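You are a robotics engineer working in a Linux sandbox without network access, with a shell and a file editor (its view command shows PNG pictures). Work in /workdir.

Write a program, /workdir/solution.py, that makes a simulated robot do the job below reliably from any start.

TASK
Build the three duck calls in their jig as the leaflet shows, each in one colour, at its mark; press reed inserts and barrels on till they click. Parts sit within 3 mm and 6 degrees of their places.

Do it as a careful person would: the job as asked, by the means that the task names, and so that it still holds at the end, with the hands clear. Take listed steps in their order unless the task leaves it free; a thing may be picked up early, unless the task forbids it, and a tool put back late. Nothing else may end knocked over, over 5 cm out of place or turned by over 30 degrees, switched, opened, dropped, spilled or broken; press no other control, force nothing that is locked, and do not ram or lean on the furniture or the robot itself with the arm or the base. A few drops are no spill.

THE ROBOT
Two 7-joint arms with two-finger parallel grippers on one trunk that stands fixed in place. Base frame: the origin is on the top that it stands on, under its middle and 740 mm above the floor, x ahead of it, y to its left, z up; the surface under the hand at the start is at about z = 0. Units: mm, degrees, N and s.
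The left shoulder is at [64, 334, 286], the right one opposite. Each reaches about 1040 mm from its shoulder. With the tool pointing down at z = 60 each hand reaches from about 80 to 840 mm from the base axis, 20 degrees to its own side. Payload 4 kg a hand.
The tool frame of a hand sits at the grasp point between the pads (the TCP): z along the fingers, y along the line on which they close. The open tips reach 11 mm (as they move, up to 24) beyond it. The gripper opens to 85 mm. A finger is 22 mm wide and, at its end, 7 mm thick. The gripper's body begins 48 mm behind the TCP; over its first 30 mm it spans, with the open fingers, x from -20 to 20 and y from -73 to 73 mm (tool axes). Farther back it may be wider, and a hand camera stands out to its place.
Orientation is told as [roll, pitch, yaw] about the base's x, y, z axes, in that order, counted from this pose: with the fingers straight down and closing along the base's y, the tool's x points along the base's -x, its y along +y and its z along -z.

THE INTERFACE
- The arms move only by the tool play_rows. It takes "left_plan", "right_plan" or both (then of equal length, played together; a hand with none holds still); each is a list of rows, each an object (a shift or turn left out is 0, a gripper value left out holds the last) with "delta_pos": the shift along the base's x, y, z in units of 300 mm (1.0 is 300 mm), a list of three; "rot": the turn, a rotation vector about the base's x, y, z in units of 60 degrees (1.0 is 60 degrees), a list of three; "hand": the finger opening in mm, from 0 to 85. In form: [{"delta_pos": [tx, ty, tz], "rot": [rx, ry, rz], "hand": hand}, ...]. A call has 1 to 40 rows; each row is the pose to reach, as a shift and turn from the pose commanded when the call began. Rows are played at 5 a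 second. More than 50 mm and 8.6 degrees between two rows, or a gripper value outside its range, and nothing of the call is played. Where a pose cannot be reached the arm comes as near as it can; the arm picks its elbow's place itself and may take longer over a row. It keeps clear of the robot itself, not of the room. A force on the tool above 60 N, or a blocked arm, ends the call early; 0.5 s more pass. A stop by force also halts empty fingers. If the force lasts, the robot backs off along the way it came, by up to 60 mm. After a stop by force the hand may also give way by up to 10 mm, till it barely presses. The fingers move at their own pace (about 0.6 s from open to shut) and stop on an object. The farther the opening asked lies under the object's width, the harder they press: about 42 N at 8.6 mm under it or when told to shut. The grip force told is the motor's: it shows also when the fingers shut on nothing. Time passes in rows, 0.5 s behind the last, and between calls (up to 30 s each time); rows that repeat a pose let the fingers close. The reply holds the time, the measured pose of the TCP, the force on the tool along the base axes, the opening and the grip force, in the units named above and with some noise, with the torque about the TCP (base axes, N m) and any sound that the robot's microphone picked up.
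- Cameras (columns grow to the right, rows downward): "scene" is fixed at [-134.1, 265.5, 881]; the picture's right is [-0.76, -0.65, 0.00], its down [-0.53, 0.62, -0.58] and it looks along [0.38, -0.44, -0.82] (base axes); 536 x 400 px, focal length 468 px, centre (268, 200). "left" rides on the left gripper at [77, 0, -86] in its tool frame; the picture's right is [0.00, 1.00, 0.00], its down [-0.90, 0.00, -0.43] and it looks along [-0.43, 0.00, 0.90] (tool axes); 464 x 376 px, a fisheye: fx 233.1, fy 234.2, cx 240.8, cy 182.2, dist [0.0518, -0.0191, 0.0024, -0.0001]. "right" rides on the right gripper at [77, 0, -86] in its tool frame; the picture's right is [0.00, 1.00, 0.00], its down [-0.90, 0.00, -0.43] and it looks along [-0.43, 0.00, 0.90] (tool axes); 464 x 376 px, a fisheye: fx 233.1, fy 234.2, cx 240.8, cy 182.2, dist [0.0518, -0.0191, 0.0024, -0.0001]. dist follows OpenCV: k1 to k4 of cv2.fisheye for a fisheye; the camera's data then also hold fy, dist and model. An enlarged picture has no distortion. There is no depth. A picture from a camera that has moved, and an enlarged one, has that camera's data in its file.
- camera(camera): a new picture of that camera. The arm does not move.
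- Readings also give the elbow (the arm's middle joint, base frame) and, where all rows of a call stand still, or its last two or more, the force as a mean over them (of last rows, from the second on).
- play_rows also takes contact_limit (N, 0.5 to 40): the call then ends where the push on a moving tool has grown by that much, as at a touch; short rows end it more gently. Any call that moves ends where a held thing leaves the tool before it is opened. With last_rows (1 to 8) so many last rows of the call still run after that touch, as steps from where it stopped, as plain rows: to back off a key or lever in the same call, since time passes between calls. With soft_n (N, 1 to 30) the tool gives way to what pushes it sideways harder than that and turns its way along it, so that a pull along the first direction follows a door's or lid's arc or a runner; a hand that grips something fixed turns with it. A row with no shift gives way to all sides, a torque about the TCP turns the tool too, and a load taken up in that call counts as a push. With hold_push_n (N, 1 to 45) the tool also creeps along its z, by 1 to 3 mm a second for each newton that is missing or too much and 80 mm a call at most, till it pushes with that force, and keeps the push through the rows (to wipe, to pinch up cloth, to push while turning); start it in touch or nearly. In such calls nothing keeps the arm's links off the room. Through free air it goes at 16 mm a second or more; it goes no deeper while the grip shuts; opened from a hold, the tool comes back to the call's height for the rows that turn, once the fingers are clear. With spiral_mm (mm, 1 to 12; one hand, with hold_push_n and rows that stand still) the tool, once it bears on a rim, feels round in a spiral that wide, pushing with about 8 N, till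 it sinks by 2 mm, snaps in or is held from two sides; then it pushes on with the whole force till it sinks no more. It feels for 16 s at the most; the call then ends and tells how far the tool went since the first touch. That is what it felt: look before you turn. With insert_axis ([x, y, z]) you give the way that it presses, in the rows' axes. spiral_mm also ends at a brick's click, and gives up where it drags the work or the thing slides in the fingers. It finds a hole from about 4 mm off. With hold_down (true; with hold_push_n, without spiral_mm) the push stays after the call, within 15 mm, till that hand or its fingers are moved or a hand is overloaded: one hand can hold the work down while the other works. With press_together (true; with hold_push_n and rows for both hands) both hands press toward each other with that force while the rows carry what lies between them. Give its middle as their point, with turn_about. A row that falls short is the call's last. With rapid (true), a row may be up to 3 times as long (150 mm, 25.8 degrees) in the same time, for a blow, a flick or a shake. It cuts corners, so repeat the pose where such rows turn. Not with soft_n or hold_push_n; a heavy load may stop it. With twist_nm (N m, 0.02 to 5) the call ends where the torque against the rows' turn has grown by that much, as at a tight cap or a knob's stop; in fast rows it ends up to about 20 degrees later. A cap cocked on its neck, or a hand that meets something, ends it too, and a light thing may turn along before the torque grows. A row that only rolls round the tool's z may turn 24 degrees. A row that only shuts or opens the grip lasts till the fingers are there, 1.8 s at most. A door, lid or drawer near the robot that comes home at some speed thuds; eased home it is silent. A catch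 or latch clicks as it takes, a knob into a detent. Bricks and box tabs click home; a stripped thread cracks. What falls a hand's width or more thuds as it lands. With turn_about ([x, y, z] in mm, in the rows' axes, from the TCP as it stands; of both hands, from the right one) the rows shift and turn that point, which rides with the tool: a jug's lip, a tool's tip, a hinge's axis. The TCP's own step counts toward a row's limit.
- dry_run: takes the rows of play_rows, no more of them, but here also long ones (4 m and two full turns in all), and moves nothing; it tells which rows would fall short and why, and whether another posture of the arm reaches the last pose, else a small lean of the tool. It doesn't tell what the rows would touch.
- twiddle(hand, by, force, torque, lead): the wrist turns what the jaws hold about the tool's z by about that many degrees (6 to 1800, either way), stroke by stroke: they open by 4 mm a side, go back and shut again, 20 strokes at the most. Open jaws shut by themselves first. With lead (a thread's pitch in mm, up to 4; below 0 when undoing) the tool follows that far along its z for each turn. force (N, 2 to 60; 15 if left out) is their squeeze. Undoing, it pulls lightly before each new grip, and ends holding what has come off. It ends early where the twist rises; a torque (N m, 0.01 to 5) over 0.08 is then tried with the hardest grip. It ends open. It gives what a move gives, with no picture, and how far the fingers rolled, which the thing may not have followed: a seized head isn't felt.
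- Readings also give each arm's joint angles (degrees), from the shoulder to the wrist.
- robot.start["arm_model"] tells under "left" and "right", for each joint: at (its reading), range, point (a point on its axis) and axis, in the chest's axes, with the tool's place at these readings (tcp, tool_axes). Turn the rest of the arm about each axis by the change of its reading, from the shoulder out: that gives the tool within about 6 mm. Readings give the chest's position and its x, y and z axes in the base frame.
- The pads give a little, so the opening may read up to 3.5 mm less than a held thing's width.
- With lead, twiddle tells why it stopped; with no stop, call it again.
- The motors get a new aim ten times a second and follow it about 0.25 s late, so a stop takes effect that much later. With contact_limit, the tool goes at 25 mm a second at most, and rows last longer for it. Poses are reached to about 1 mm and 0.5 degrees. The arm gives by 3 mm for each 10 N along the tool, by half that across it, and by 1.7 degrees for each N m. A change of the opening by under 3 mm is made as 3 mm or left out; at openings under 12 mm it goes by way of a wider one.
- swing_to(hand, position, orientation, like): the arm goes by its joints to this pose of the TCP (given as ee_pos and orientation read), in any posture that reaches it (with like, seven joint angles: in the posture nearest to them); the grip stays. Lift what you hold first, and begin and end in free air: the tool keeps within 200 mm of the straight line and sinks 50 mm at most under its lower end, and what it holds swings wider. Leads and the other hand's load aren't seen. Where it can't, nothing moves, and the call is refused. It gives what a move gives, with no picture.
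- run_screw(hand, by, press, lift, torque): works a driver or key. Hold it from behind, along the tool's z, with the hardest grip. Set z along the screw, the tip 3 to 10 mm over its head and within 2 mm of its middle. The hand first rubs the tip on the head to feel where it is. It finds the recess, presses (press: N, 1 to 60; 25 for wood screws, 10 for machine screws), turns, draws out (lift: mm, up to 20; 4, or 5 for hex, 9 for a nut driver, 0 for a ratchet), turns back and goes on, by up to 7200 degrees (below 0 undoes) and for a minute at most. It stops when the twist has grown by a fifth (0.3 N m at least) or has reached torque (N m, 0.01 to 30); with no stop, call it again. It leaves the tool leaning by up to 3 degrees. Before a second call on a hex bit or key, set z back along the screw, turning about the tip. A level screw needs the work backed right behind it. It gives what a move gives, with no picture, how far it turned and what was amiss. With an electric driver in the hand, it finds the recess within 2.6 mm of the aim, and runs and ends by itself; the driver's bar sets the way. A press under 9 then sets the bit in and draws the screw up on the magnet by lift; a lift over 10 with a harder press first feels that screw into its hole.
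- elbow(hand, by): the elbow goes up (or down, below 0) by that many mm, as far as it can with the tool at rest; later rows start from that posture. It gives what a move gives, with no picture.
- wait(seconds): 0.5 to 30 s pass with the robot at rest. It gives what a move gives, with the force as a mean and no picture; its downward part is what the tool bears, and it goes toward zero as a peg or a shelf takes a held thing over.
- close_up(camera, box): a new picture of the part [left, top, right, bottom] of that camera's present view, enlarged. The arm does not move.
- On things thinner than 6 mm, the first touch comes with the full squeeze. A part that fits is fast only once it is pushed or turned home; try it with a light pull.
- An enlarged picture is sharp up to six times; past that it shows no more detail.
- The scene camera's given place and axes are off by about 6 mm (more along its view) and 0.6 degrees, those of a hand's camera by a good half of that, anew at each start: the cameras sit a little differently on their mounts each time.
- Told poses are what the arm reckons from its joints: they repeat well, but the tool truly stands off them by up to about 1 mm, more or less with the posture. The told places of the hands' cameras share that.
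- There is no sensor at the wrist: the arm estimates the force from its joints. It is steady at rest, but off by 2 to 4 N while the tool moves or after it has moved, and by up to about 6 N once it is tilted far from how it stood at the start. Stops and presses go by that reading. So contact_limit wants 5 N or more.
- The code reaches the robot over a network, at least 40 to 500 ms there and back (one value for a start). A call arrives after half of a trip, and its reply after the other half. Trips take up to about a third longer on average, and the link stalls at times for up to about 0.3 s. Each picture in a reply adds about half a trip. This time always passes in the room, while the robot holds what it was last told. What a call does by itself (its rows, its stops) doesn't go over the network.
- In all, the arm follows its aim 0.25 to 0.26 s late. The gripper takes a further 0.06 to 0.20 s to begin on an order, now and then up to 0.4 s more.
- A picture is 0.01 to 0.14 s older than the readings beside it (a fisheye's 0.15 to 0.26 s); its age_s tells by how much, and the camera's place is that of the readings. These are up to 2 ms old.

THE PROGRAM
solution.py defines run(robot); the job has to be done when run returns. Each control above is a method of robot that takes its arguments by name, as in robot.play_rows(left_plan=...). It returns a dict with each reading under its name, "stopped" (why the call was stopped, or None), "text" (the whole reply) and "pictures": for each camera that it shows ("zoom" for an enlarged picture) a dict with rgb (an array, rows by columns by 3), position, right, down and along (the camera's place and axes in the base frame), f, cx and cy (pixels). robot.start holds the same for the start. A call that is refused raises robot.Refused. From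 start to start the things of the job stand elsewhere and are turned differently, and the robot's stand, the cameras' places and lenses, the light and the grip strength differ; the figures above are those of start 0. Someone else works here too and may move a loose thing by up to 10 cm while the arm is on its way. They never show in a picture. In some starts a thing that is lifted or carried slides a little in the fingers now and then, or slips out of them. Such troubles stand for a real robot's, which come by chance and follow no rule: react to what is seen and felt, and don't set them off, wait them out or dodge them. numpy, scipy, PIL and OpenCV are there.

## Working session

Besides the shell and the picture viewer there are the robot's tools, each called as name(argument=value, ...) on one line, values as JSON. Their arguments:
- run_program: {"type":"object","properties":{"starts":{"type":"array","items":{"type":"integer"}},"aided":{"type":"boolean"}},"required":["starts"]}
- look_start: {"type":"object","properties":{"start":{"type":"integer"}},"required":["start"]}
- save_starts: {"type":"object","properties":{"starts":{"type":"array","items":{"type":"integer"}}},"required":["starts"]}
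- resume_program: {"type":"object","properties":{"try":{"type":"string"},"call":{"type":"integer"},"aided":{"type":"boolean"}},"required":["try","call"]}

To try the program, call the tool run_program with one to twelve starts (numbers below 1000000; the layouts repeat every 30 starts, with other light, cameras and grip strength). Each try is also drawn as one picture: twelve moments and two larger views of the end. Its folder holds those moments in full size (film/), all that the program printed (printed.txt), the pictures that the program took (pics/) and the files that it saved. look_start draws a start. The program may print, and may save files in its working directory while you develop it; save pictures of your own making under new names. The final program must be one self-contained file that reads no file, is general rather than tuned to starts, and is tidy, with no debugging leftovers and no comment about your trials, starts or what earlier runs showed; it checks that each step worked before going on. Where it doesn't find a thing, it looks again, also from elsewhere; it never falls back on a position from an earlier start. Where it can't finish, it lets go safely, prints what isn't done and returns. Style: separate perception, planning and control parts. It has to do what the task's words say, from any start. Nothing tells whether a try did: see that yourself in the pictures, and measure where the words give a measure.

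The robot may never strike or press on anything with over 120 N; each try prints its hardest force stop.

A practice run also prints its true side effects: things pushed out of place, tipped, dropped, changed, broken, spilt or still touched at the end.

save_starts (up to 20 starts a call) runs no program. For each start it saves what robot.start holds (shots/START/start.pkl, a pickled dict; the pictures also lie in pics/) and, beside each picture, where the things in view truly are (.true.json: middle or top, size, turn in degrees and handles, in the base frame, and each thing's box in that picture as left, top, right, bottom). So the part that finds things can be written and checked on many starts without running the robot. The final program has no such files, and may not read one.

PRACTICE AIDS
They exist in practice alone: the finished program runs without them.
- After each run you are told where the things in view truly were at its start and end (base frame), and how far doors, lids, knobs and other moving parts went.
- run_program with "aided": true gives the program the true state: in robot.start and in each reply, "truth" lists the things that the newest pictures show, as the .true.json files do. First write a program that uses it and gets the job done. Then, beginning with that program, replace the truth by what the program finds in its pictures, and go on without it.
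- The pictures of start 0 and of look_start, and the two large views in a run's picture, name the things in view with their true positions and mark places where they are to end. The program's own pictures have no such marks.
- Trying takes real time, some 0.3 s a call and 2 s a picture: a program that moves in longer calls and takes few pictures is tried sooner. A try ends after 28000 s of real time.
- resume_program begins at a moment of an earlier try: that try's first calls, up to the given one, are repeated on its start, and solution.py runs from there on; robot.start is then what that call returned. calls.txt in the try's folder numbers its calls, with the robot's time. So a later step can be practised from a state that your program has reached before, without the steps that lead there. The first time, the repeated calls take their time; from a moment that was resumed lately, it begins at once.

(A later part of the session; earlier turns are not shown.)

```bash
cd /workdir; grep -A200 -m1 "== orange insert" runs/042_start110/notes.txt | grep -E "^(==|TROUBLE|examine|grip|set down|pressed|  heard|verify|home. \[[^0]|home. \[0\.[^ ]|held|lowered)"  | cut -c1-190 | head -90
```

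```text
== orange insert left 3.73 put_on [  0.     0.   176.37] [  0.     0.   179.93]
grip 16.0 [-0.18 -0.74  0.57] [-1.  -0.8 -1. ]
held 0.40[-0.5  0.  -0. ] 0.42[-0.1  0.  -0.6] 0.42[-0.2  0.1 -1.6] 0.36[-0.2  0.1 -4.3]
lowered [-0.22  0.14 11.22] [-1.8 -0.8 -1. ]
  heard 1624.4 snap None
pressed [ 1.37 -1.19 -0.18] [-3.1  2.5 15.5] True
== green insert left 3.71 put_on [  0.     0.   176.37] [  0.     0.   179.93]
grip 16.0 [0.87 0.23 1.07] [-0.5 -0.9 -0.7]
held 0.35[-0.3 -0.   0. ] 0.22[ 0.1 -0.2 -3.1] 0.26[ 0.2 -0.1 -3.3] 0.13[-0.1 -0.1 -6.5]
  heard 1659.6 None stopped in row 4 (left hand): the force on the tool changed by as much as was asked; the commanded pose now li
lowered [ 1.36 -0.72 28.8 ] [ 0.1 -1.4 -6.5]
  heard 1666.1 snap None
pressed [ 0.64 -2.58 18.5 ] [-3.1  3.5 15.1] True
== white insert left 2.23 put_on [  0.     0.   176.37] [  0.     0.   179.93]
grip 16.0 [-0.17  0.21  0.47] [-0.4  0.5  0.9]
held 0.62[0.4 0.1 0.1] 0.60[0.  0.1 0.7] 0.43[-0.1  0.1 -3. ] 0.25[ -0.2   0.1 -11. ]
lowered [ 0.03 -0.2  11.25] [-0.4  0.3 -0.6]
  heard 1725.0 snap None
pressed [ 1.19 -1.51 -0.05] [-1.3  5.7 17.9] True
verify orange insert 1.14
home? [ 0.46 -0.68 -0.39] 0.88 25.94
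verify green insert 1.13
home? [-1.18 -0.79 -0.07] 1.68 8.42
verify white insert 1.11
home? [ 0.41 -0.84 -0.62] 0.33 1.19
TROUBLE check ['orange insert', 'green insert']
examine orange insert [0.25 0.18 0.18 0.17] [1.33 1.31 1.31 1.32 1.29 1.32] 1.33 (array([308.98, -30.94,  94.89]), array([0.  , 0.01, 1.  ]), array([ 0.88,  0.47, -0.01]))
home? [ 1.21 -1.07 -0.11] 0.42 28.25
examine green insert [0.17 0.12 0.1  0.08] [1.27 1.27 1.23 1.24 1.22 1.24] 1.26 (array([ 307.36, -115.28,   94.94]), array([ 0.03, -0.  ,  1.  ]), array([ 0.99,  0.15, -0.02]))
home? [-1.11 -0.01 -0.05] 1.48 8.94
== orange insert left 0.75 press_home [   0.27   -0.33 -151.82] [  0.     0.   179.93]
grip 16.0 [ 0.1  -0.1   0.38] [-1.  -0.8  1. ]
pressed [ 3.38 -2.89 -0.4 ] [-5.7  8.6 43.3] False
== green insert left 0.28 press_home [0.49 1.4  8.88] [ 0.    0.   -0.07]
grip 16.0 [ 0.12 -0.45 -0.06] [-0.7 -0.8 -1. ]
pressed [ 1.64 -3.07 -0.77] [-3.9  9.2 42.9] False
verify orange insert 1.19
home? [ 0.91 -0.37 -1.  ] 0.35 1.91
verify green insert 1.18
home? [-1.67 -0.67 -0.18] 1.87 0.71
verify white insert 1.19
home? [ 0.4  -1.42 -1.24] 0.27 0.09
== orange barrel right 10.97 lay_down [  0.   -27.    54.77] [  0.   -27.    84.77]
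grip 32.8 [-0.07  0.85  0.2 ] [-0.4  0.8  1.2]
  heard 2164.8 None stopped in row 29 (right hand): the force on the tool changed by as much as was asked; the commanded pose now 
set down [ 0.21  0.85 -0.3 ] [1.3 2.  6.5]
examine orange barrel [0.89 0.49 0.4  0.39] [1.48 0.84 0.62 1.46 0.79 0.63] 1.49 (array([389.51, 300.57,  15.78]), array([-0.08, -1.  , -0.03]), array([ 0.  ,  0.03, -1.  ]))
== orange barrel right 1.21 put_on [  0.   47.  -94.5] [  0.   -45.   -30.07]
grip 32.8 [-0.56 -0.15 -0.05] [-0.4 -0.5  0.1]
held 0.59[1.3 0.2 0.1] 0.57[ 0.2  0.3 -0.3] 0.39[-0.   0.2 -5.1] 0.37[ 0.   0.1 -5.3]
lowered [-0.01 -0.34 14.76] [-1.3  0.5 -0.9]
  heard 2272.0 snap None
pressed [ 0.49  1.32 -1.07] [-3.2 -0.3 20. ] True
== green barrel left 9.83 lay_down [ -0.    27.   135.16] [-0.   27.   75.16]
grip 32.8 [ 0.09 -0.33 -0.1 ] [ 0.5 -0.7 -0.4]
  heard 2336.7 None stopped in row 29 (left hand): the force on the tool changed by as much as was asked; the commanded pose now l
  heard 2338.0 None stopped in row 3 (left hand): the force on the tool changed by as much as was asked; the commanded pose now li
set down [ 0.42  0.23 -0.  ] [ 0.   0.5 -0.2]
examine green barrel [0.89 0.55 0.4  0.4 ] [1.32 0.84 0.62 1.33 0.82 0.64] 1.33 (array([423.41, 299.86,  14.81]), array([ 0.25,  0.97, -0.03]), array([-0.01, -0.03, -1.  ]))
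== green barrel left 2.45 put_on [ 0.   47.   75.31] [ -0.   -45.    -0.07]
grip 32.8 [-0.17  0.04  0.25] [0.8 1.8 1.1]
held 0.64[1.2 0.1 0.1] 0.60[0.2 0.1 0.4] 0.37[-0.   0.1 -5. ] 0.32[-0.   0.  -5.1]
lowered [ 0.22 -0.3  14.62] [-0.5 -1.  -0.1]
  heard 2433.4 snap None
pressed [ 1.66 -1.17 -0.46] [ 1.  -0.2 15.1] True
== white barrel right 8.0 put_on [-0.   27.   29.79] [ -0.   -65.    89.93]
grip 32.8 [-0.08  0.06  0.  ] [0.  1.8 0.3]
held 0.67[ 0.2  0.2 -0. ] 0.67[ 0.1  0.2 -0.1] 0.22[-0.   0.1 -7.5] 0.19[-0.1  0.1 -7.7]
lowered [-0.04  0.08 15.07] [1.4 0.5 0.4]
  heard 2498.1 snap None
pressed [-0.95  0.55 -0.19] [ 1.5 -0.5 15.7] True
verify orange barrel 1.47
home? [-0.09  0.47 -0.62] 0.1 0.0
verify green barrel 1.27
home? [ 0.1  -0.49 -0.46] 0.31 0.0
verify white barrel 1.17
home? [ 0.14 -0.79 -0.49] 0.25 0.0
```

run_program(starts=[114,115,116,117,118,119,120,121,122,123,124,125])

```text
start 114: the program ran to its end; ended at 1311 s after 640 calls; force stops 0; side effects: none; picture: runs/043_start114/film.png
truly, at the start (base frame, mm): orange call bell middle [282.0, 1.0, 37.0], turned 149.0 degrees; brass band middle [-7.0, -254.0, 7.0], turned 131.0 degrees; green call bell middle [9.0, -104.0, 37.0], turned 175.0 degrees; brass band middle [284.0, -79.0, 7.0], turned -158.0 degrees; white call bell middle [99.0, 214.0, 37.0], turned 26.0 degrees; brass band middle [276.0, -169.0, 7.0], turned 73.0 degrees; orange reed insert middle [233.0, 137.0, 39.0], turned -64.0 degrees; orange call barrel middle [247.0, -381.0, 16.0], turned 54.0 degrees; green reed insert middle [211.0, 180.0, 39.0], turned -64.0 degrees; green call barrel middle [181.0, -253.0, 16.0], turned 52.0 degrees; white reed insert middle [190.0, 223.0, 39.0], turned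 -64.0 degrees; white call barrel middle [-69.0, -409.0, 16.0], turned 177.0 degrees; duck call set leaflet middle [452.0, -111.0, 133.0], turned -86.0 degrees; reed block middle [211.0, 180.0, 10.0], turned -64.0 degrees
truly, at the end (base frame, mm): orange call bell middle [158.0, 70.0, 45.0], turned 149.0 degrees; brass band middle [159.0, -100.0, 63.0], turned 102.0 degrees; green call bell middle [158.0, -15.0, 45.0], turned 175.0 degrees; brass band middle [158.0, 70.0, 63.0], turned -128.0 degrees; white call bell middle [159.0, -100.0, 45.0], turned 116.0 degrees; brass band middle [158.0, -15.0, 63.0], turned 73.0 degrees; orange reed insert middle [158.0, 70.0, 95.0], turned -89.0 degrees; orange call barrel middle [158.0, 70.0, 105.0], turned 30.0 degrees; green reed insert middle [158.0, -15.0, 95.0], turned -90.0 degrees; green call barrel middle [158.0, -15.0, 105.0], turned -1.0 degrees; white reed insert middle [159.0, -100.0, 95.0], turned -90.0 degrees; white call barrel middle [158.0, -100.0, 105.0], turned 14.0 degrees

start 115: the program ran to its end; ended at 1325 s after 752 calls; force stops 0; side effects: none; picture: runs/043_start115/film.png
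truly, at the start (base frame, mm): orange call bell middle [142.0, 10.0, 37.0], turned -52.0 degrees; brass band middle [466.0, -77.0, 7.0], turned 7.0 degrees; green call bell middle [213.0, -50.0, 37.0], turned -96.0 degrees; brass band middle [435.0, -145.0, 7.0], turned -159.0 degrees; white call bell middle [448.0, 95.0, 37.0], turned 147.0 degrees; brass band middle [212.0, -168.0, 7.0], turned 5.0 degrees; orange reed insert middle [349.0, 186.0, 39.0], turned -86.0 degrees; orange call barrel middle [105.0, -61.0, 16.0], turned -6.0 degrees; green reed insert middle [345.0, 234.0, 39.0], turned -86.0 degrees; green call barrel middle [177.0, -271.0, 16.0], turned 97.0 degrees; white reed insert middle [342.0, 281.0, 39.0], turned -86.0 degrees; white call barrel middle [347.0, -269.0, 16.0], turned -173.0 degrees; duck call set leaflet middle [612.0, -78.0, 133.0], turned -91.0 degrees; reed block middle [345.0, 234.0, 10.0], turned -86.0 degrees
truly, at the end (base frame, mm): orange call bell middle [307.0, 19.0, 45.0], turned -51.0 degrees; brass band middle [307.0, 20.0, 63.0], turned 7.0 degrees; green call bell middle [309.0, -66.0, 45.0], turned -96.0 degrees; brass band middle [307.0, -150.0, 63.0], turned -159.0 degrees; white call bell middle [307.0, -150.0, 45.0], turned 146.0 degrees; brass band middle [309.0, -66.0, 63.0], turned 4.0 degrees; orange reed insert middle [307.0, 20.0, 95.0], turned -89.0 degrees; orange call barrel middle [307.0, 20.0, 105.0], turned 180.0 degrees; green reed insert middle [309.0, -66.0, 95.0], turned -89.0 degrees; green call barrel middle [309.0, -66.0, 105.0], turned -60.0 degrees; white reed insert middle [307.0, -150.0, 95.0], turned -90.0 degrees; white call barrel middle [307.0, -150.0, 105.0], turned 165.0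 degrees
white call: the left hand ended 64 mm short: stopped in row 11 (left hand): the held thing left the tool; the commanded pose is now the measured one

start 116: the program ran to its end; ended at 1506 s after 717 calls; force stops 0; side effects: none; picture: runs/043_start116/film.png
truly, at the start (base frame, mm): orange call bell middle [550.0, 319.0, 37.0], turned 136.0 degrees; brass band middle [385.0, 186.0, 7.0], turned 39.0 degrees; green call bell middle [331.0, 38.0, 37.0], turned -122.0 degrees; brass band middle [66.0, -99.0, 7.0], turned -75.0 degrees; white call bell middle [173.0, 108.0, 37.0], turned 58.0 degrees; brass band middle [278.0, -194.0, 7.0], turned 48.0 degrees; orange reed insert middle [204.0, 264.0, 39.0], turned -112.0 degrees; orange call barrel middle [287.0, -278.0, 16.0], turned -156.0 degrees; green reed insert middle [221.0, 308.0, 39.0], turned -112.0 degrees; green call barrel middle [309.0, 153.0, 16.0], turned -97.0 degrees; white reed insert middle [239.0, 353.0, 39.0], turned -112.0 degrees; white call barrel middle [311.0, -48.0, 16.0], turned -94.0 degrees; duck call set leaflet middle [556.0, 19.0, 133.0], turned -89.0 degrees; reed block middle [221.0, 308.0, 10.0], turned -112.0 degrees
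truly, at the end (base frame, mm): orange call bell middle [258.0, 120.0, 45.0], turned 136.0 degrees; brass band middle [258.0, 120.0, 63.0], turned 40.0 degrees; green call bell middle [257.0, 35.0, 45.0], turned -122.0 degrees; brass band middle [258.0, -50.0, 63.0], turned -75.0 degrees; white call bell middle [258.0, -50.0, 45.0], turned 57.0 degrees; brass band middle [258.0, 35.0, 63.0], turned 47.0 degrees; orange reed insert middle [258.0, 120.0, 95.0], turned -90.0 degrees; orange call barrel middle [258.0, 120.0, 105.0], turned 19.0 degrees; green reed insert middle [257.0, 35.0, 95.0], turned -90.0 degrees; green call barrel middle [257.0, 35.0, 105.0], turned 75.0 degrees; white reed insert middle [258.0, -50.0, 95.0], turned -91.0 degrees; white call barrel middle [259.0, -50.0, 105.0], turned -132.0 degrees

start 117: the program ran to its end; ended at 3065 s after 1593 calls; force stops 0; side effects: none; picture: runs/043_start117/film.png
truly, at the start (base frame, mm): orange call bell middle [452.0, 415.0, 37.0], turned 141.0 degrees; brass band middle [218.0, 41.0, 7.0], turned 121.0 degrees; green call bell middle [439.0, 532.0, 37.0], turned -33.0 degrees; brass band middle [119.0, -216.0, 7.0], turned -127.0 degrees; white call bell middle [96.0, 217.0, 37.0], turned -168.0 degrees; brass band middle [332.0, -259.0, 7.0], turned -67.0 degrees; orange reed insert middle [355.0, 269.0, 39.0], turned -79.0 degrees; orange call barrel middle [375.0, -145.0, 16.0], turned -62.0 degrees; green reed insert middle [346.0, 316.0, 39.0], turned -79.0 degrees; green call barrel middle [198.0, -196.0, 16.0], turned -125.0 degrees; white reed insert middle [337.0, 363.0, 39.0], turned -79.0 degrees; white call barrel middle [500.0, 39.0, 16.0],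 turned -136.0 degrees; reed block middle [346.0, 316.0, 10.0], turned -79.0 degrees; duck call set leaflet middle [660.0, 64.0, 133.0], turned -90.0 degrees
truly, at the end (base frame, mm): orange call bell middle [342.0, 151.0, 36.0], turned 149.0 degrees; brass band middle [359.0, 84.0, 63.0], turned 121.0 degrees; green call bell middle [358.0, 84.0, 45.0], turned -34.0 degrees; brass band middle [119.0, -216.0, 7.0], turned -127.0 degrees; white call bell middle [359.0, -1.0, 45.0], turned -169.0 degrees; brass band middle [359.0, -1.0, 63.0], turned -67.0 degrees; orange reed insert middle [355.0, 269.0, 39.0], turned -79.0 degrees; orange call barrel middle [375.0, -145.0, 16.0], turned -62.0 degrees; green reed insert middle [358.0, 84.0, 95.0], turned -91.0 degrees; green call barrel middle [358.0, 84.0, 105.0], turned 72.0 degrees; white reed insert middle [359.0, -1.0, 95.0], turned -90.0 degrees; white call barrel middle [359.0, -1.0, 105.0], turned -150.0 degrees
orange call: the left hand ended 1 mm short: stopped in row 15 (left hand): the held thing left the tool; the commanded pose is now the measured one
Not done: the orange call lacks its bell, band, insert, barrel.

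start 118: the program ran to its end; ended at 1508 s after 736 calls; force stops 0; side effects: none; picture: runs/043_start118/film.png
truly, at the start (base frame, mm): orange call bell middle [407.0, 49.0, 37.0], turned 123.0 degrees; brass band middle [173.0, -149.0, 7.0], turned 165.0 degrees; green call bell middle [94.0, 66.0, 37.0], turned 104.0 degrees; brass band middle [190.0, -91.0, 7.0], turned 158.0 degrees; white call bell middle [388.0, 240.0, 37.0], turned -61.0 degrees; brass band middle [388.0, -227.0, 7.0], turned 123.0 degrees; orange reed insert middle [310.0, 192.0, 39.0], turned -86.0 degrees; orange call barrel middle [448.0, -328.0, 16.0], turned -119.0 degrees; green reed insert middle [306.0, 240.0, 39.0], turned -86.0 degrees; green call barrel middle [419.0, -113.0, 16.0], turned 95.0 degrees; white reed insert middle [302.0, 288.0, 39.0], turned -86.0 degrees; white call barrel middle [286.0, -285.0, 16.0], turned 69.0 degrees; duck call set leaflet middle [612.0, -22.0, 133.0], turned -91.0 degrees; reed block middle [306.0, 240.0, 10.0], turned -86.0 degrees
truly, at the end (base frame, mm): orange call bell middle [309.0, 71.0, 45.0], turned 124.0 degrees; brass band middle [308.0, -15.0, 63.0], turned 150.0 degrees; green call bell middle [309.0, -15.0, 45.0], turned 103.0 degrees; brass band middle [308.0, 71.0, 63.0], turned 143.0 degrees; white call bell middle [308.0, -99.0, 45.0], turned -61.0 degrees; brass band middle [308.0, -100.0, 63.0], turned 116.0 degrees; orange reed insert middle [309.0, 71.0, 95.0], turned -89.0 degrees; orange call barrel middle [308.0, 71.0, 105.0], turned 180.0 degrees; green reed insert middle [309.0, -15.0, 95.0], turned -91.0 degrees; green call barrel middle [309.0, -15.0, 105.0], turned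 -179.0 degrees; white reed insert middle [308.0, -99.0, 95.0], turned -89.0 degrees; white call barrel middle [308.0, -100.0, 105.0], turned -179.0 degrees
orange call: the brass band isn't between the fingers

start 119: the program ran to its end; ended at 2017 s after 1030 calls; force stops 0; side effects: none; picture: runs/043_start119/film.png
truly, at the start (base frame, mm): orange call bell middle [475.0, -89.0, 37.0], turned 143.0 degrees; brass band middle [485.0, -185.0, 7.0], turned 110.0 degrees; green call bell middle [236.0, 355.0, 37.0], turned 10.0 degrees; brass band middle [215.0, 2.0, 7.0], turned 2.0 degrees; white call bell middle [248.0, 198.0, 37.0], turned -91.0 degrees; brass band middle [366.0, -385.0, 7.0], turned 41.0 degrees; orange reed insert middle [438.0, 26.0, 39.0], turned -88.0 degrees; orange call barrel middle [84.0, -475.0, 16.0], turned 118.0 degrees; green reed insert middle [437.0, 74.0, 39.0], turned -88.0 degrees; green call barrel middle [185.0, -147.0, 16.0], turned 159.0 degrees; white reed insert middle [435.0, 122.0, 39.0], turned -88.0 degrees; white call barrel middle [451.0, -295.0, 16.0], turned -88.0 degrees; reed block middle [437.0, 74.0, 10.0], turned -88.0 degrees; duck call set leaflet middle [637.0, -163.0, 133.0], turned -87.0 degrees
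truly, at the end (base frame, mm): orange call bell middle [359.0, -30.0, 45.0], turned 143.0 degrees; brass band middle [357.0, -116.0, 63.0], turned 108.0 degrees; green call bell middle [358.0, -116.0, 45.0], turned 17.0 degrees; brass band middle [359.0, -30.0, 63.0], turned 2.0 degrees; white call bell middle [358.0, -201.0, 45.0], turned -72.0 degrees; brass band middle [357.0, -201.0, 63.0], turned 71.0 degrees; orange reed insert middle [359.0, -30.0, 95.0], turned -89.0 degrees; orange call barrel middle [358.0, -30.0, 105.0], turned 162.0 degrees; green reed insert middle [358.0, -116.0, 95.0], turned -90.0 degrees; green call barrel middle [357.0, -115.0, 105.0], turned -168.0 degrees; white reed insert middle [358.0, -201.0, 95.0], turned -90.0 degrees; white call barrel middle [358.0, -201.0, 105.0], turned -60.0 degrees
green call: the right hand ended 384 mm short: stopped in row 10 (right hand): the held thing left the tool; the commanded pose is now the measured one
white call: the right hand ended 404 mm short: stopped in row 5 (right hand): the held thing left the tool; the commanded pose is now the measured one
white call: the right hand ended 0 mm short: stopped in row 3 (right hand): the held thing left the tool; the commanded pose is now the measured one

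start 120: the program ran to its end; ended at 1703 s after 846 calls; force stops 0; side effects: none; picture: runs/043_start120/film.png
truly, at the start (base frame, mm): orange call bell middle [394.0, 133.0, 37.0], turned -175.0 degrees; brass band middle [351.0, -440.0, 7.0], turned 71.0 degrees; green call bell middle [289.0, -55.0, 37.0], turned -111.0 degrees; brass band middle [407.0, -283.0, 7.0], turned 12.0 degrees; white call bell middle [252.0, 248.0, 37.0], turned 63.0 degrees; brass band middle [174.0, -183.0, 7.0], turned -117.0 degrees; orange reed insert middle [462.0, 67.0, 39.0], turned -95.0 degrees; orange call barrel middle [182.0, -281.0, 16.0], turned -69.0 degrees; green reed insert middle [466.0, 115.0, 39.0], turned -95.0 degrees; green call barrel middle [216.0, -407.0, 16.0], turned -87.0 degrees; white reed insert middle [470.0, 163.0, 39.0], turned -95.0 degrees; white call barrel middle [158.0, -46.0, 16.0], turned 30.0 degrees; reed block middle [466.0, 115.0, 10.0], turned -95.0 degrees; duck call set leaflet middle [617.0, -88.0, 133.0], turned -88.0 degrees
truly, at the end (base frame, mm): orange call bell middle [358.0, -31.0, 45.0], turned -175.0 degrees; brass band middle [358.0, -201.0, 63.0], turned 68.0 degrees; green call bell middle [357.0, -115.0, 45.0], turned -111.0 degrees; brass band middle [358.0, -114.0, 63.0], turned 13.0 degrees; white call bell middle [358.0, -201.0, 45.0], turned 63.0 degrees; brass band middle [358.0, -30.0, 63.0], turned -117.0 degrees; orange reed insert middle [358.0, -31.0, 95.0], turned -91.0 degrees; orange call barrel middle [358.0, -31.0, 105.0], turned 169.0 degrees; green reed insert middle [357.0, -115.0, 95.0], turned -90.0 degrees; green call barrel middle [357.0, -115.0, 105.0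], turned -60.0 degrees; white reed insert middle [358.0, -201.0, 95.0], turned -90.0 degrees; white call barrel middle [358.0, -201.0, 105.0], turned -180.0 degrees
white call: the brass band isn't between the fingers
white call: swing_to was refused: it found no way there; nothing moved

start 121: the program ran to its end; ended at 2230 s after 1116 calls; force stops 0; side effects: none; picture: runs/043_start121/film.png
truly, at the start (base frame, mm): orange call bell middle [346.0, 249.0, 37.0], turned -67.0 degrees; brass band middle [369.0, -484.0, 7.0], turned 30.0 degrees; green call bell middle [93.0, 166.0, 37.0], turned 180.0 degrees; brass band middle [512.0, -337.0, 7.0], turned 89.0 degrees; white call bell middle [177.0, -120.0, 37.0], turned -1.0 degrees; brass band middle [285.0, -433.0, 7.0], turned 63.0 degrees; orange reed insert middle [312.0, 65.0, 39.0], turned -61.0 degrees; orange call barrel middle [61.0, -477.0, 16.0], turned 85.0 degrees; green reed insert middle [289.0, 108.0, 39.0], turned -61.0 degrees; green call barrel middle [415.0, -204.0, 16.0], turned 70.0 degrees; white reed insert middle [266.0, 150.0, 39.0], turned -61.0 degrees; white call barrel middle [367.0, -145.0, 16.0], turned -103.0 degrees; duck call set leaflet middle [577.0, -61.0, 133.0], turned -93.0 degrees; reed block middle [289.0, 108.0, 10.0], turned -61.0 degrees
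truly, at the end (base frame, mm): orange call bell middle [308.0, -80.0, 45.0], turned -67.0 degrees; brass band middle [309.0, -249.0, 63.0], turned 22.0 degrees; green call bell middle [307.0, -165.0, 45.0], turned 149.0 degrees; brass band middle [308.0, -79.0, 63.0], turned 89.0 degrees; white call bell middle [308.0, -250.0, 45.0], turned -2.0 degrees; brass band middle [307.0, -165.0, 63.0], turned 32.0 degrees; orange reed insert middle [308.0, -80.0, 95.0], turned -90.0 degrees; green reed insert middle [307.0, -165.0, 95.0], turned -91.0 degrees; green call barrel middle [307.0, -165.0, 105.0], turned -179.0 degrees; white reed insert middle [308.0, -250.0, 95.0], turned -92.0 degrees; white call barrel middle [309.0, -250.0, 105.0], turned -45.0 degrees
white call: the right hand ended 571 mm short: stopped in row 7 (right hand): the held thing left the tool; the commanded pose is now the measured one
white call: the white barrel has turned in the fingers

start 122: the program ran to its end; ended at 1157 s after 614 calls; force stops 0; side effects: none; picture: runs/043_start122/film.png
truly, at the start (base frame, mm): orange call bell middle [225.0, 161.0, 37.0], turned 54.0 degrees; brass band middle [381.0, -145.0, 7.0], turned -44.0 degrees; green call bell middle [272.0, -63.0, 37.0], turned -178.0 degrees; brass band middle [425.0, -207.0, 7.0], turned 0.0 degrees; white call bell middle [489.0, 94.0, 37.0], turned -109.0 degrees; brass band middle [103.0, -235.0, 7.0], turned 124.0 degrees; orange reed insert middle [484.0, 314.0, 39.0], turned -84.0 degrees; orange call barrel middle [478.0, -309.0, 16.0], turned -115.0 degrees; green reed insert middle [480.0, 362.0, 39.0], turned -84.0 degrees; green call barrel middle [492.0, 39.0, 16.0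], turned -4.0 degrees; white reed insert middle [475.0, 409.0, 39.0], turned -84.0 degrees; white call barrel middle [376.0, -318.0, 16.0], turned -78.0 degrees; reed block middle [480.0, 362.0, 10.0], turned -84.0 degrees; duck call set leaflet middle [659.0, 85.0, 133.0], turned -90.0 degrees
truly, at the end (base frame, mm): orange call bell middle [359.0, 171.0, 45.0], turned 54.0 degrees; brass band middle [359.0, 171.0, 63.0], turned -43.0 degrees; green call bell middle [358.0, 85.0, 45.0], turned -177.0 degrees; brass band middle [358.0, 86.0, 63.0], turned 0.0 degrees; white call bell middle [359.0, 0.0, 45.0], turned -109.0 degrees; brass band middle [359.0, 0.0, 63.0], turned 125.0 degrees; orange reed insert middle [359.0, 171.0, 95.0], turned -89.0 degrees; orange call barrel middle [358.0, 171.0, 105.0], turned -180.0 degrees; green reed insert middle [358.0, 85.0, 95.0], turned -89.0 degrees; green call barrel middle [358.0, 85.0, 105.0], turned -169.0 degrees; white reed insert middle [359.0, 0.0, 95.0], turned -90.0 degrees; white call barrel middle [358.0, 0.0, 105.0], turned -179.0 degrees

start 123: the program ran to its end; ended at 1361 s after 709 calls; force stops 0; side effects: none; picture: runs/043_start123/film.png
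truly, at the start (base frame, mm): orange call bell middle [452.0, 101.0, 37.0], turned 103.0 degrees; brass band middle [355.0, -195.0, 7.0], turned -92.0 degrees; green call bell middle [369.0, 422.0, 37.0], turned 46.0 degrees; brass band middle [217.0, -31.0, 7.0], turned 116.0 degrees; white call bell middle [194.0, 245.0, 37.0], turned 0.0 degrees; brass band middle [196.0, -350.0, 7.0], turned -81.0 degrees; orange reed insert middle [342.0, 198.0, 39.0], turned -88.0 degrees; orange call barrel middle [367.0, -295.0, 16.0], turned 85.0 degrees; green reed insert middle [340.0, 245.0, 39.0], turned -88.0 degrees; green call barrel middle [448.0, -135.0, 16.0], turned -172.0 degrees; white reed insert middle [338.0, 293.0, 39.0], turned -88.0 degrees; white call barrel middle [171.0, -209.0, 16.0], turned 16.0 degrees; duck call set leaflet middle [660.0, -40.0, 133.0], turned -91.0 degrees; reed block middle [340.0, 245.0, 10.0], turned -88.0 degrees
truly, at the end (base frame, mm): orange call bell middle [358.0, 69.0, 45.0], turned 103.0 degrees; brass band middle [358.0, -16.0, 63.0], turned -93.0 degrees; green call bell middle [359.0, -15.0, 45.0], turned 46.0 degrees; brass band middle [358.0, 69.0, 63.0], turned 115.0 degrees; white call bell middle [357.0, -100.0, 45.0], turned 6.0 degrees; brass band middle [357.0, -100.0, 63.0], turned -81.0 degrees; orange reed insert middle [358.0, 69.0, 95.0], turned -90.0 degrees; orange call barrel middle [357.0, 69.0, 105.0], turned -150.0 degrees; green reed insert middle [359.0, -15.0, 95.0], turned -90.0 degrees; green call barrel middle [358.0, -16.0, 105.0], turned -149.0 degrees; white reed insert middle [357.0, -100.0, 95.0], turned -91.0 degrees; white call barrel middle [357.0, -100.0, 105.0], turned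 74.0 degrees
white call: the left hand ended 204 mm short: stopped in row 7 (left hand): the held thing left the tool; the commanded pose is now the measured one

start 124: the program ran to its end; ended at 1716 s after 886 calls; force stops 0; side effects: none; picture: runs/043_start124/film.png
truly, at the start (base frame, mm): orange call bell middle [126.0, 180.0, 37.0], turned -2.0 degrees; brass band middle [499.0, -34.0, 7.0], turned -80.0 degrees; green call bell middle [324.0, 313.0, 37.0], turned -63.0 degrees; brass band middle [268.0, -302.0, 7.0], turned 70.0 degrees; white call bell middle [480.0, 33.0, 37.0], turned 73.0 degrees; orange reed insert middle [493.0, 218.0, 39.0], turned -102.0 degrees; orange call barrel middle [137.0, 26.0, 16.0], turned -14.0 degrees; green reed insert middle [502.0, 265.0, 39.0], turned -102.0 degrees; green call barrel middle [278.0, -198.0, 16.0], turned -114.0 degrees; white reed insert middle [512.0, 312.0, 39.0], turned -102.0 degrees; white call barrel middle [455.0, -168.0, 16.0], turned 66.0 degrees; reed block middle [502.0, 265.0, 10.0], turned -102.0 degrees; duck call set leaflet middle [661.0, 31.0, 133.0], turned -90.0 degrees
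truly, at the end (base frame, mm): orange call bell middle [359.0, 120.0, 45.0], turned -13.0 degrees; brass band middle [359.0, 120.0, 63.0], turned -91.0 degrees; green call bell middle [359.0, 35.0, 45.0], turned -62.0 degrees; brass band middle [359.0, 35.0, 63.0], turned 51.0 degrees; white call bell middle [358.0, -51.0, 45.0], turned 74.0 degrees; brass band middle [358.0, -51.0, 63.0], turned -162.0 degrees; orange reed insert middle [359.0, 120.0, 95.0], turned -90.0 degrees; orange call barrel middle [358.0, 120.0, 105.0], turned 180.0 degrees; green reed insert middle [359.0, 35.0, 95.0], turned -89.0 degrees; green call barrel middle [359.0, 35.0, 105.0], turned -168.0 degrees; white reed insert middle [358.0, -51.0, 95.0], turned -89.0 degrees; white call barrel middle [358.0, -51.0, 105.0], turned -150.0 degrees
orange call: the right hand ended 1 mm short: stopped in row 3 (right hand): the held thing left the tool; the commanded pose is now the measured one
orange call: the brass band isn't between the fingers

start 125: the program ran to its end; ended at 1223 s after 671 calls; force stops 0; side effects: none; picture: runs/043_start125/film.png
truly, at the start (base frame, mm): orange call bell middle [189.0, 133.0, 37.0], turned 0.0 degrees; brass band middle [281.0, -134.0, 7.0], turned 82.0 degrees; green call bell middle [74.0, 72.0, 37.0], turned -12.0 degrees; brass band middle [417.0, 21.0, 7.0], turned 76.0 degrees; white call bell middle [153.0, 32.0, 37.0], turned -80.0 degrees; brass band middle [309.0, -280.0, 7.0], turned 158.0 degrees; orange reed insert middle [415.0, 166.0, 39.0], turned -90.0 degrees; orange call barrel middle [168.0, -145.0, 16.0], turned 56.0 degrees; green reed insert middle [415.0, 214.0, 39.0], turned -90.0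 degrees; green call barrel middle [231.0, 38.0, 16.0], turned -108.0 degrees; white reed insert middle [414.0, 262.0, 39.0], turned -90.0 degrees; white call barrel middle [211.0, -402.0, 16.0], turned -84.0 degrees; reed block middle [415.0, 214.0, 10.0], turned -90.0 degrees; duck call set leaflet middle [578.0, 36.0, 133.0], turned -93.0 degrees
truly, at the end (base frame, mm): orange call bell middle [308.0, 120.0, 45.0], turned 0.0 degrees; brass band middle [307.0, 34.0, 63.0], turned 81.0 degrees; green call bell middle [308.0, 35.0, 45.0], turned -12.0 degrees; brass band middle [308.0, 120.0, 63.0], turned 76.0 degrees; white call bell middle [307.0, -51.0, 45.0], turned -80.0 degrees; brass band middle [307.0, -51.0, 63.0], turned 159.0 degrees; orange reed insert middle [308.0, 120.0, 95.0], turned -90.0 degrees; orange call barrel middle [308.0, 120.0, 105.0], turned 60.0 degrees; green reed insert middle [308.0, 35.0, 95.0], turned -90.0 degrees; green call barrel middle [308.0, 35.0, 105.0], turned -66.0 degrees; white reed insert middle [307.0, -51.0, 95.0], turned -89.0 degrees; white call barrel middle [307.0, -51.0, 105.0], turned -178.0 degrees
```

```bash
cd /workdir; wc -l src/*.py; grep -nE "examine|likely|TROUBLE|==" runs/043_start117/notes.txt | cut -c1-220 | head -80
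```

```text
   137 src/a_geometry.py
   142 src/b_robot.py
   301 src/c_things.py
   697 src/d_perception.py
   308 src/e_planning.py
   112 src/f_hand.py
   545 src/g_job.py
  2242 total
54:== orange bell left 0.66 put_on [   0.    0. -120.] [   0.      0.   -119.93]
59:TROUBLE 301.6 the left hand ended 1 mm short: stopped in row 15 (left hand): the held thing left the tool; the commanded pose is now the measured one
83:likely orange bell [(0.68, array([342., 153.,  37.]))]
85:examine orange bell [0.82 0.47 0.43 0.42] [1.23 0.66 0.56 1.3  0.68 0.46] 0.65 (array([340.53, 154.27,  33.86]), array([ 0.64,  0.77, -0.09]), array([-0.05, -0.07, -1.  ]))
109:likely orange bell [(0.66, array([342., 153.,  37.]))]
111:examine orange bell [0.59 0.43 0.4  0.36] [0.84 0.49 0.47 1.03 0.48 0.5 ] 0.49 (array([342.66, 152.34,  34.74]), array([ 0.34,  0.94, -0.02]), array([-0.01, -0.02, -1.  ]))
112:TROUBLE no way bell orange 0
113:== green bell left 0.0 put_on [  0.   0. 180.] [   0.      0.   -179.93]
126:== white bell right 2.11 put_on [  0. -15. 150.] [  0.   -15.   150.07]
144:TROUBLE check []
164:likely orange bell [(0.72, array([341., 154.,  37.]))]
166:examine orange bell [0.68 0.42 0.41 0.38] [1.13 0.62 0.57 1.11 0.64 0.59] 0.61 (array([340.83, 154.08,  34.  ]), array([ 0.63,  0.77, -0.08]), array([-0.05, -0.06, -1.  ]))
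186:likely orange bell [(0.7, array([343., 151.,  37.]))]
188:examine orange bell [0.56 0.39 0.34 0.33] [1.09 0.52 0.44 1.08 0.56 0.48] 0.56 (array([337.21, 145.13,  26.19]), array([ 0.01, -0.03,  1.  ]), array([ 1.  ,  0.07, -0.01]))
189:TROUBLE no way bell orange 0
195:TROUBLE check []
215:likely orange bell [(0.71, array([344., 154.,  37.]))]
217:examine orange bell [0.82 0.47 0.43 0.41] [1.21 0.71 0.54 1.29 0.68 0.53] 0.71 (array([340.42, 154.19,  33.5 ]), array([ 0.63,  0.77, -0.08]), array([-0.05, -0.07, -1.  ]))
237:likely orange bell [(0.67, array([342., 152.,  37.]))]
239:examine orange bell [0.74 0.43 0.4  0.39] [1.08 0.65 0.59 1.06 0.63 0.68] 0.67 (array([336.46, 144.45,  26.06]), array([ 0.02, -0.02,  1.  ]), array([ 1.  , -0.05, -0.03]))
240:TROUBLE no way bell orange 0
246:TROUBLE check []
266:likely orange bell [(0.73, array([343., 151.,  37.]))]
268:examine orange bell [0.67 0.42 0.41 0.39] [1.01 0.63 0.63 1.09 0.61 0.62] 0.64 (array([335.75, 144.98,  29.77]), array([ 0.03, -0.02,  1.  ]), array([ 0.99,  0.11, -0.03]))
288:likely orange bell [(0.69, array([341., 152.,  37.]))]
290:examine orange bell [0.62 0.38 0.37 0.37] [1.   0.59 0.56 1.09 0.63 0.57] 0.62 (array([341.08, 154.1 ,  33.13]), array([ 0.63,  0.77, -0.07]), array([-0.05, -0.06, -1.  ]))
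291:TROUBLE no way bell orange 0
297:TROUBLE check []
317:likely orange bell [(0.76, array([344., 150.,  37.]))]
319:examine orange bell [0.67 0.43 0.41 0.36] [1.12 0.58 0.45 1.05 0.61 0.46] 0.61 (array([340.96, 154.12,  33.56]), array([ 0.64,  0.77, -0.08]), array([-0.05, -0.06, -1.  ]))
339:likely orange bell [(0.72, array([344., 150.,  37.]))]
341:examine orange bell [0.59 0.41 0.37 0.37] [1.02 0.56 0.52 1.13 0.56 0.59] 0.59 (array([336.33, 144.23,  26.24]), array([ 0.03, -0.01,  1.  ]), array([ 0.9 , -0.43, -0.03]))
342:== brass band right 1.37 put_on [   0.    0. -150.] [   0.      0.   -149.93]
356:== brass band left 1.82 put_on [ 0.  0. 30.] [ 0.    0.   30.07]
375:== green insert right 5.28 put_on [ -0.   -15.    11.12] [  0.   -15.     0.07]
390:== white insert left 5.36 put_on [   0.    -15.   -168.88] [   0.    -15.   -179.93]
410:== green barrel right 8.31 lay_down [ 0.   18.   55.24] [  0.    18.   -34.76]
419:examine green barrel [0.89 0.51 0.41 0.39] [1.24 0.79 0.57 1.25 0.79 0.59] 1.24 (array([ 421.61, -327.5 ,   14.69]), array([-0.82,  0.57, -0.03]), array([ 0.03, -0.02, -1.  ]))
420:== green barrel left 1.03 put_on [ -0.    47.   145.26] [   0.    -45.   -119.93]
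436:== white barrel left 2.67 put_on [  -0.     47.   -135.45] [ -0.   -45.    30.07]
```

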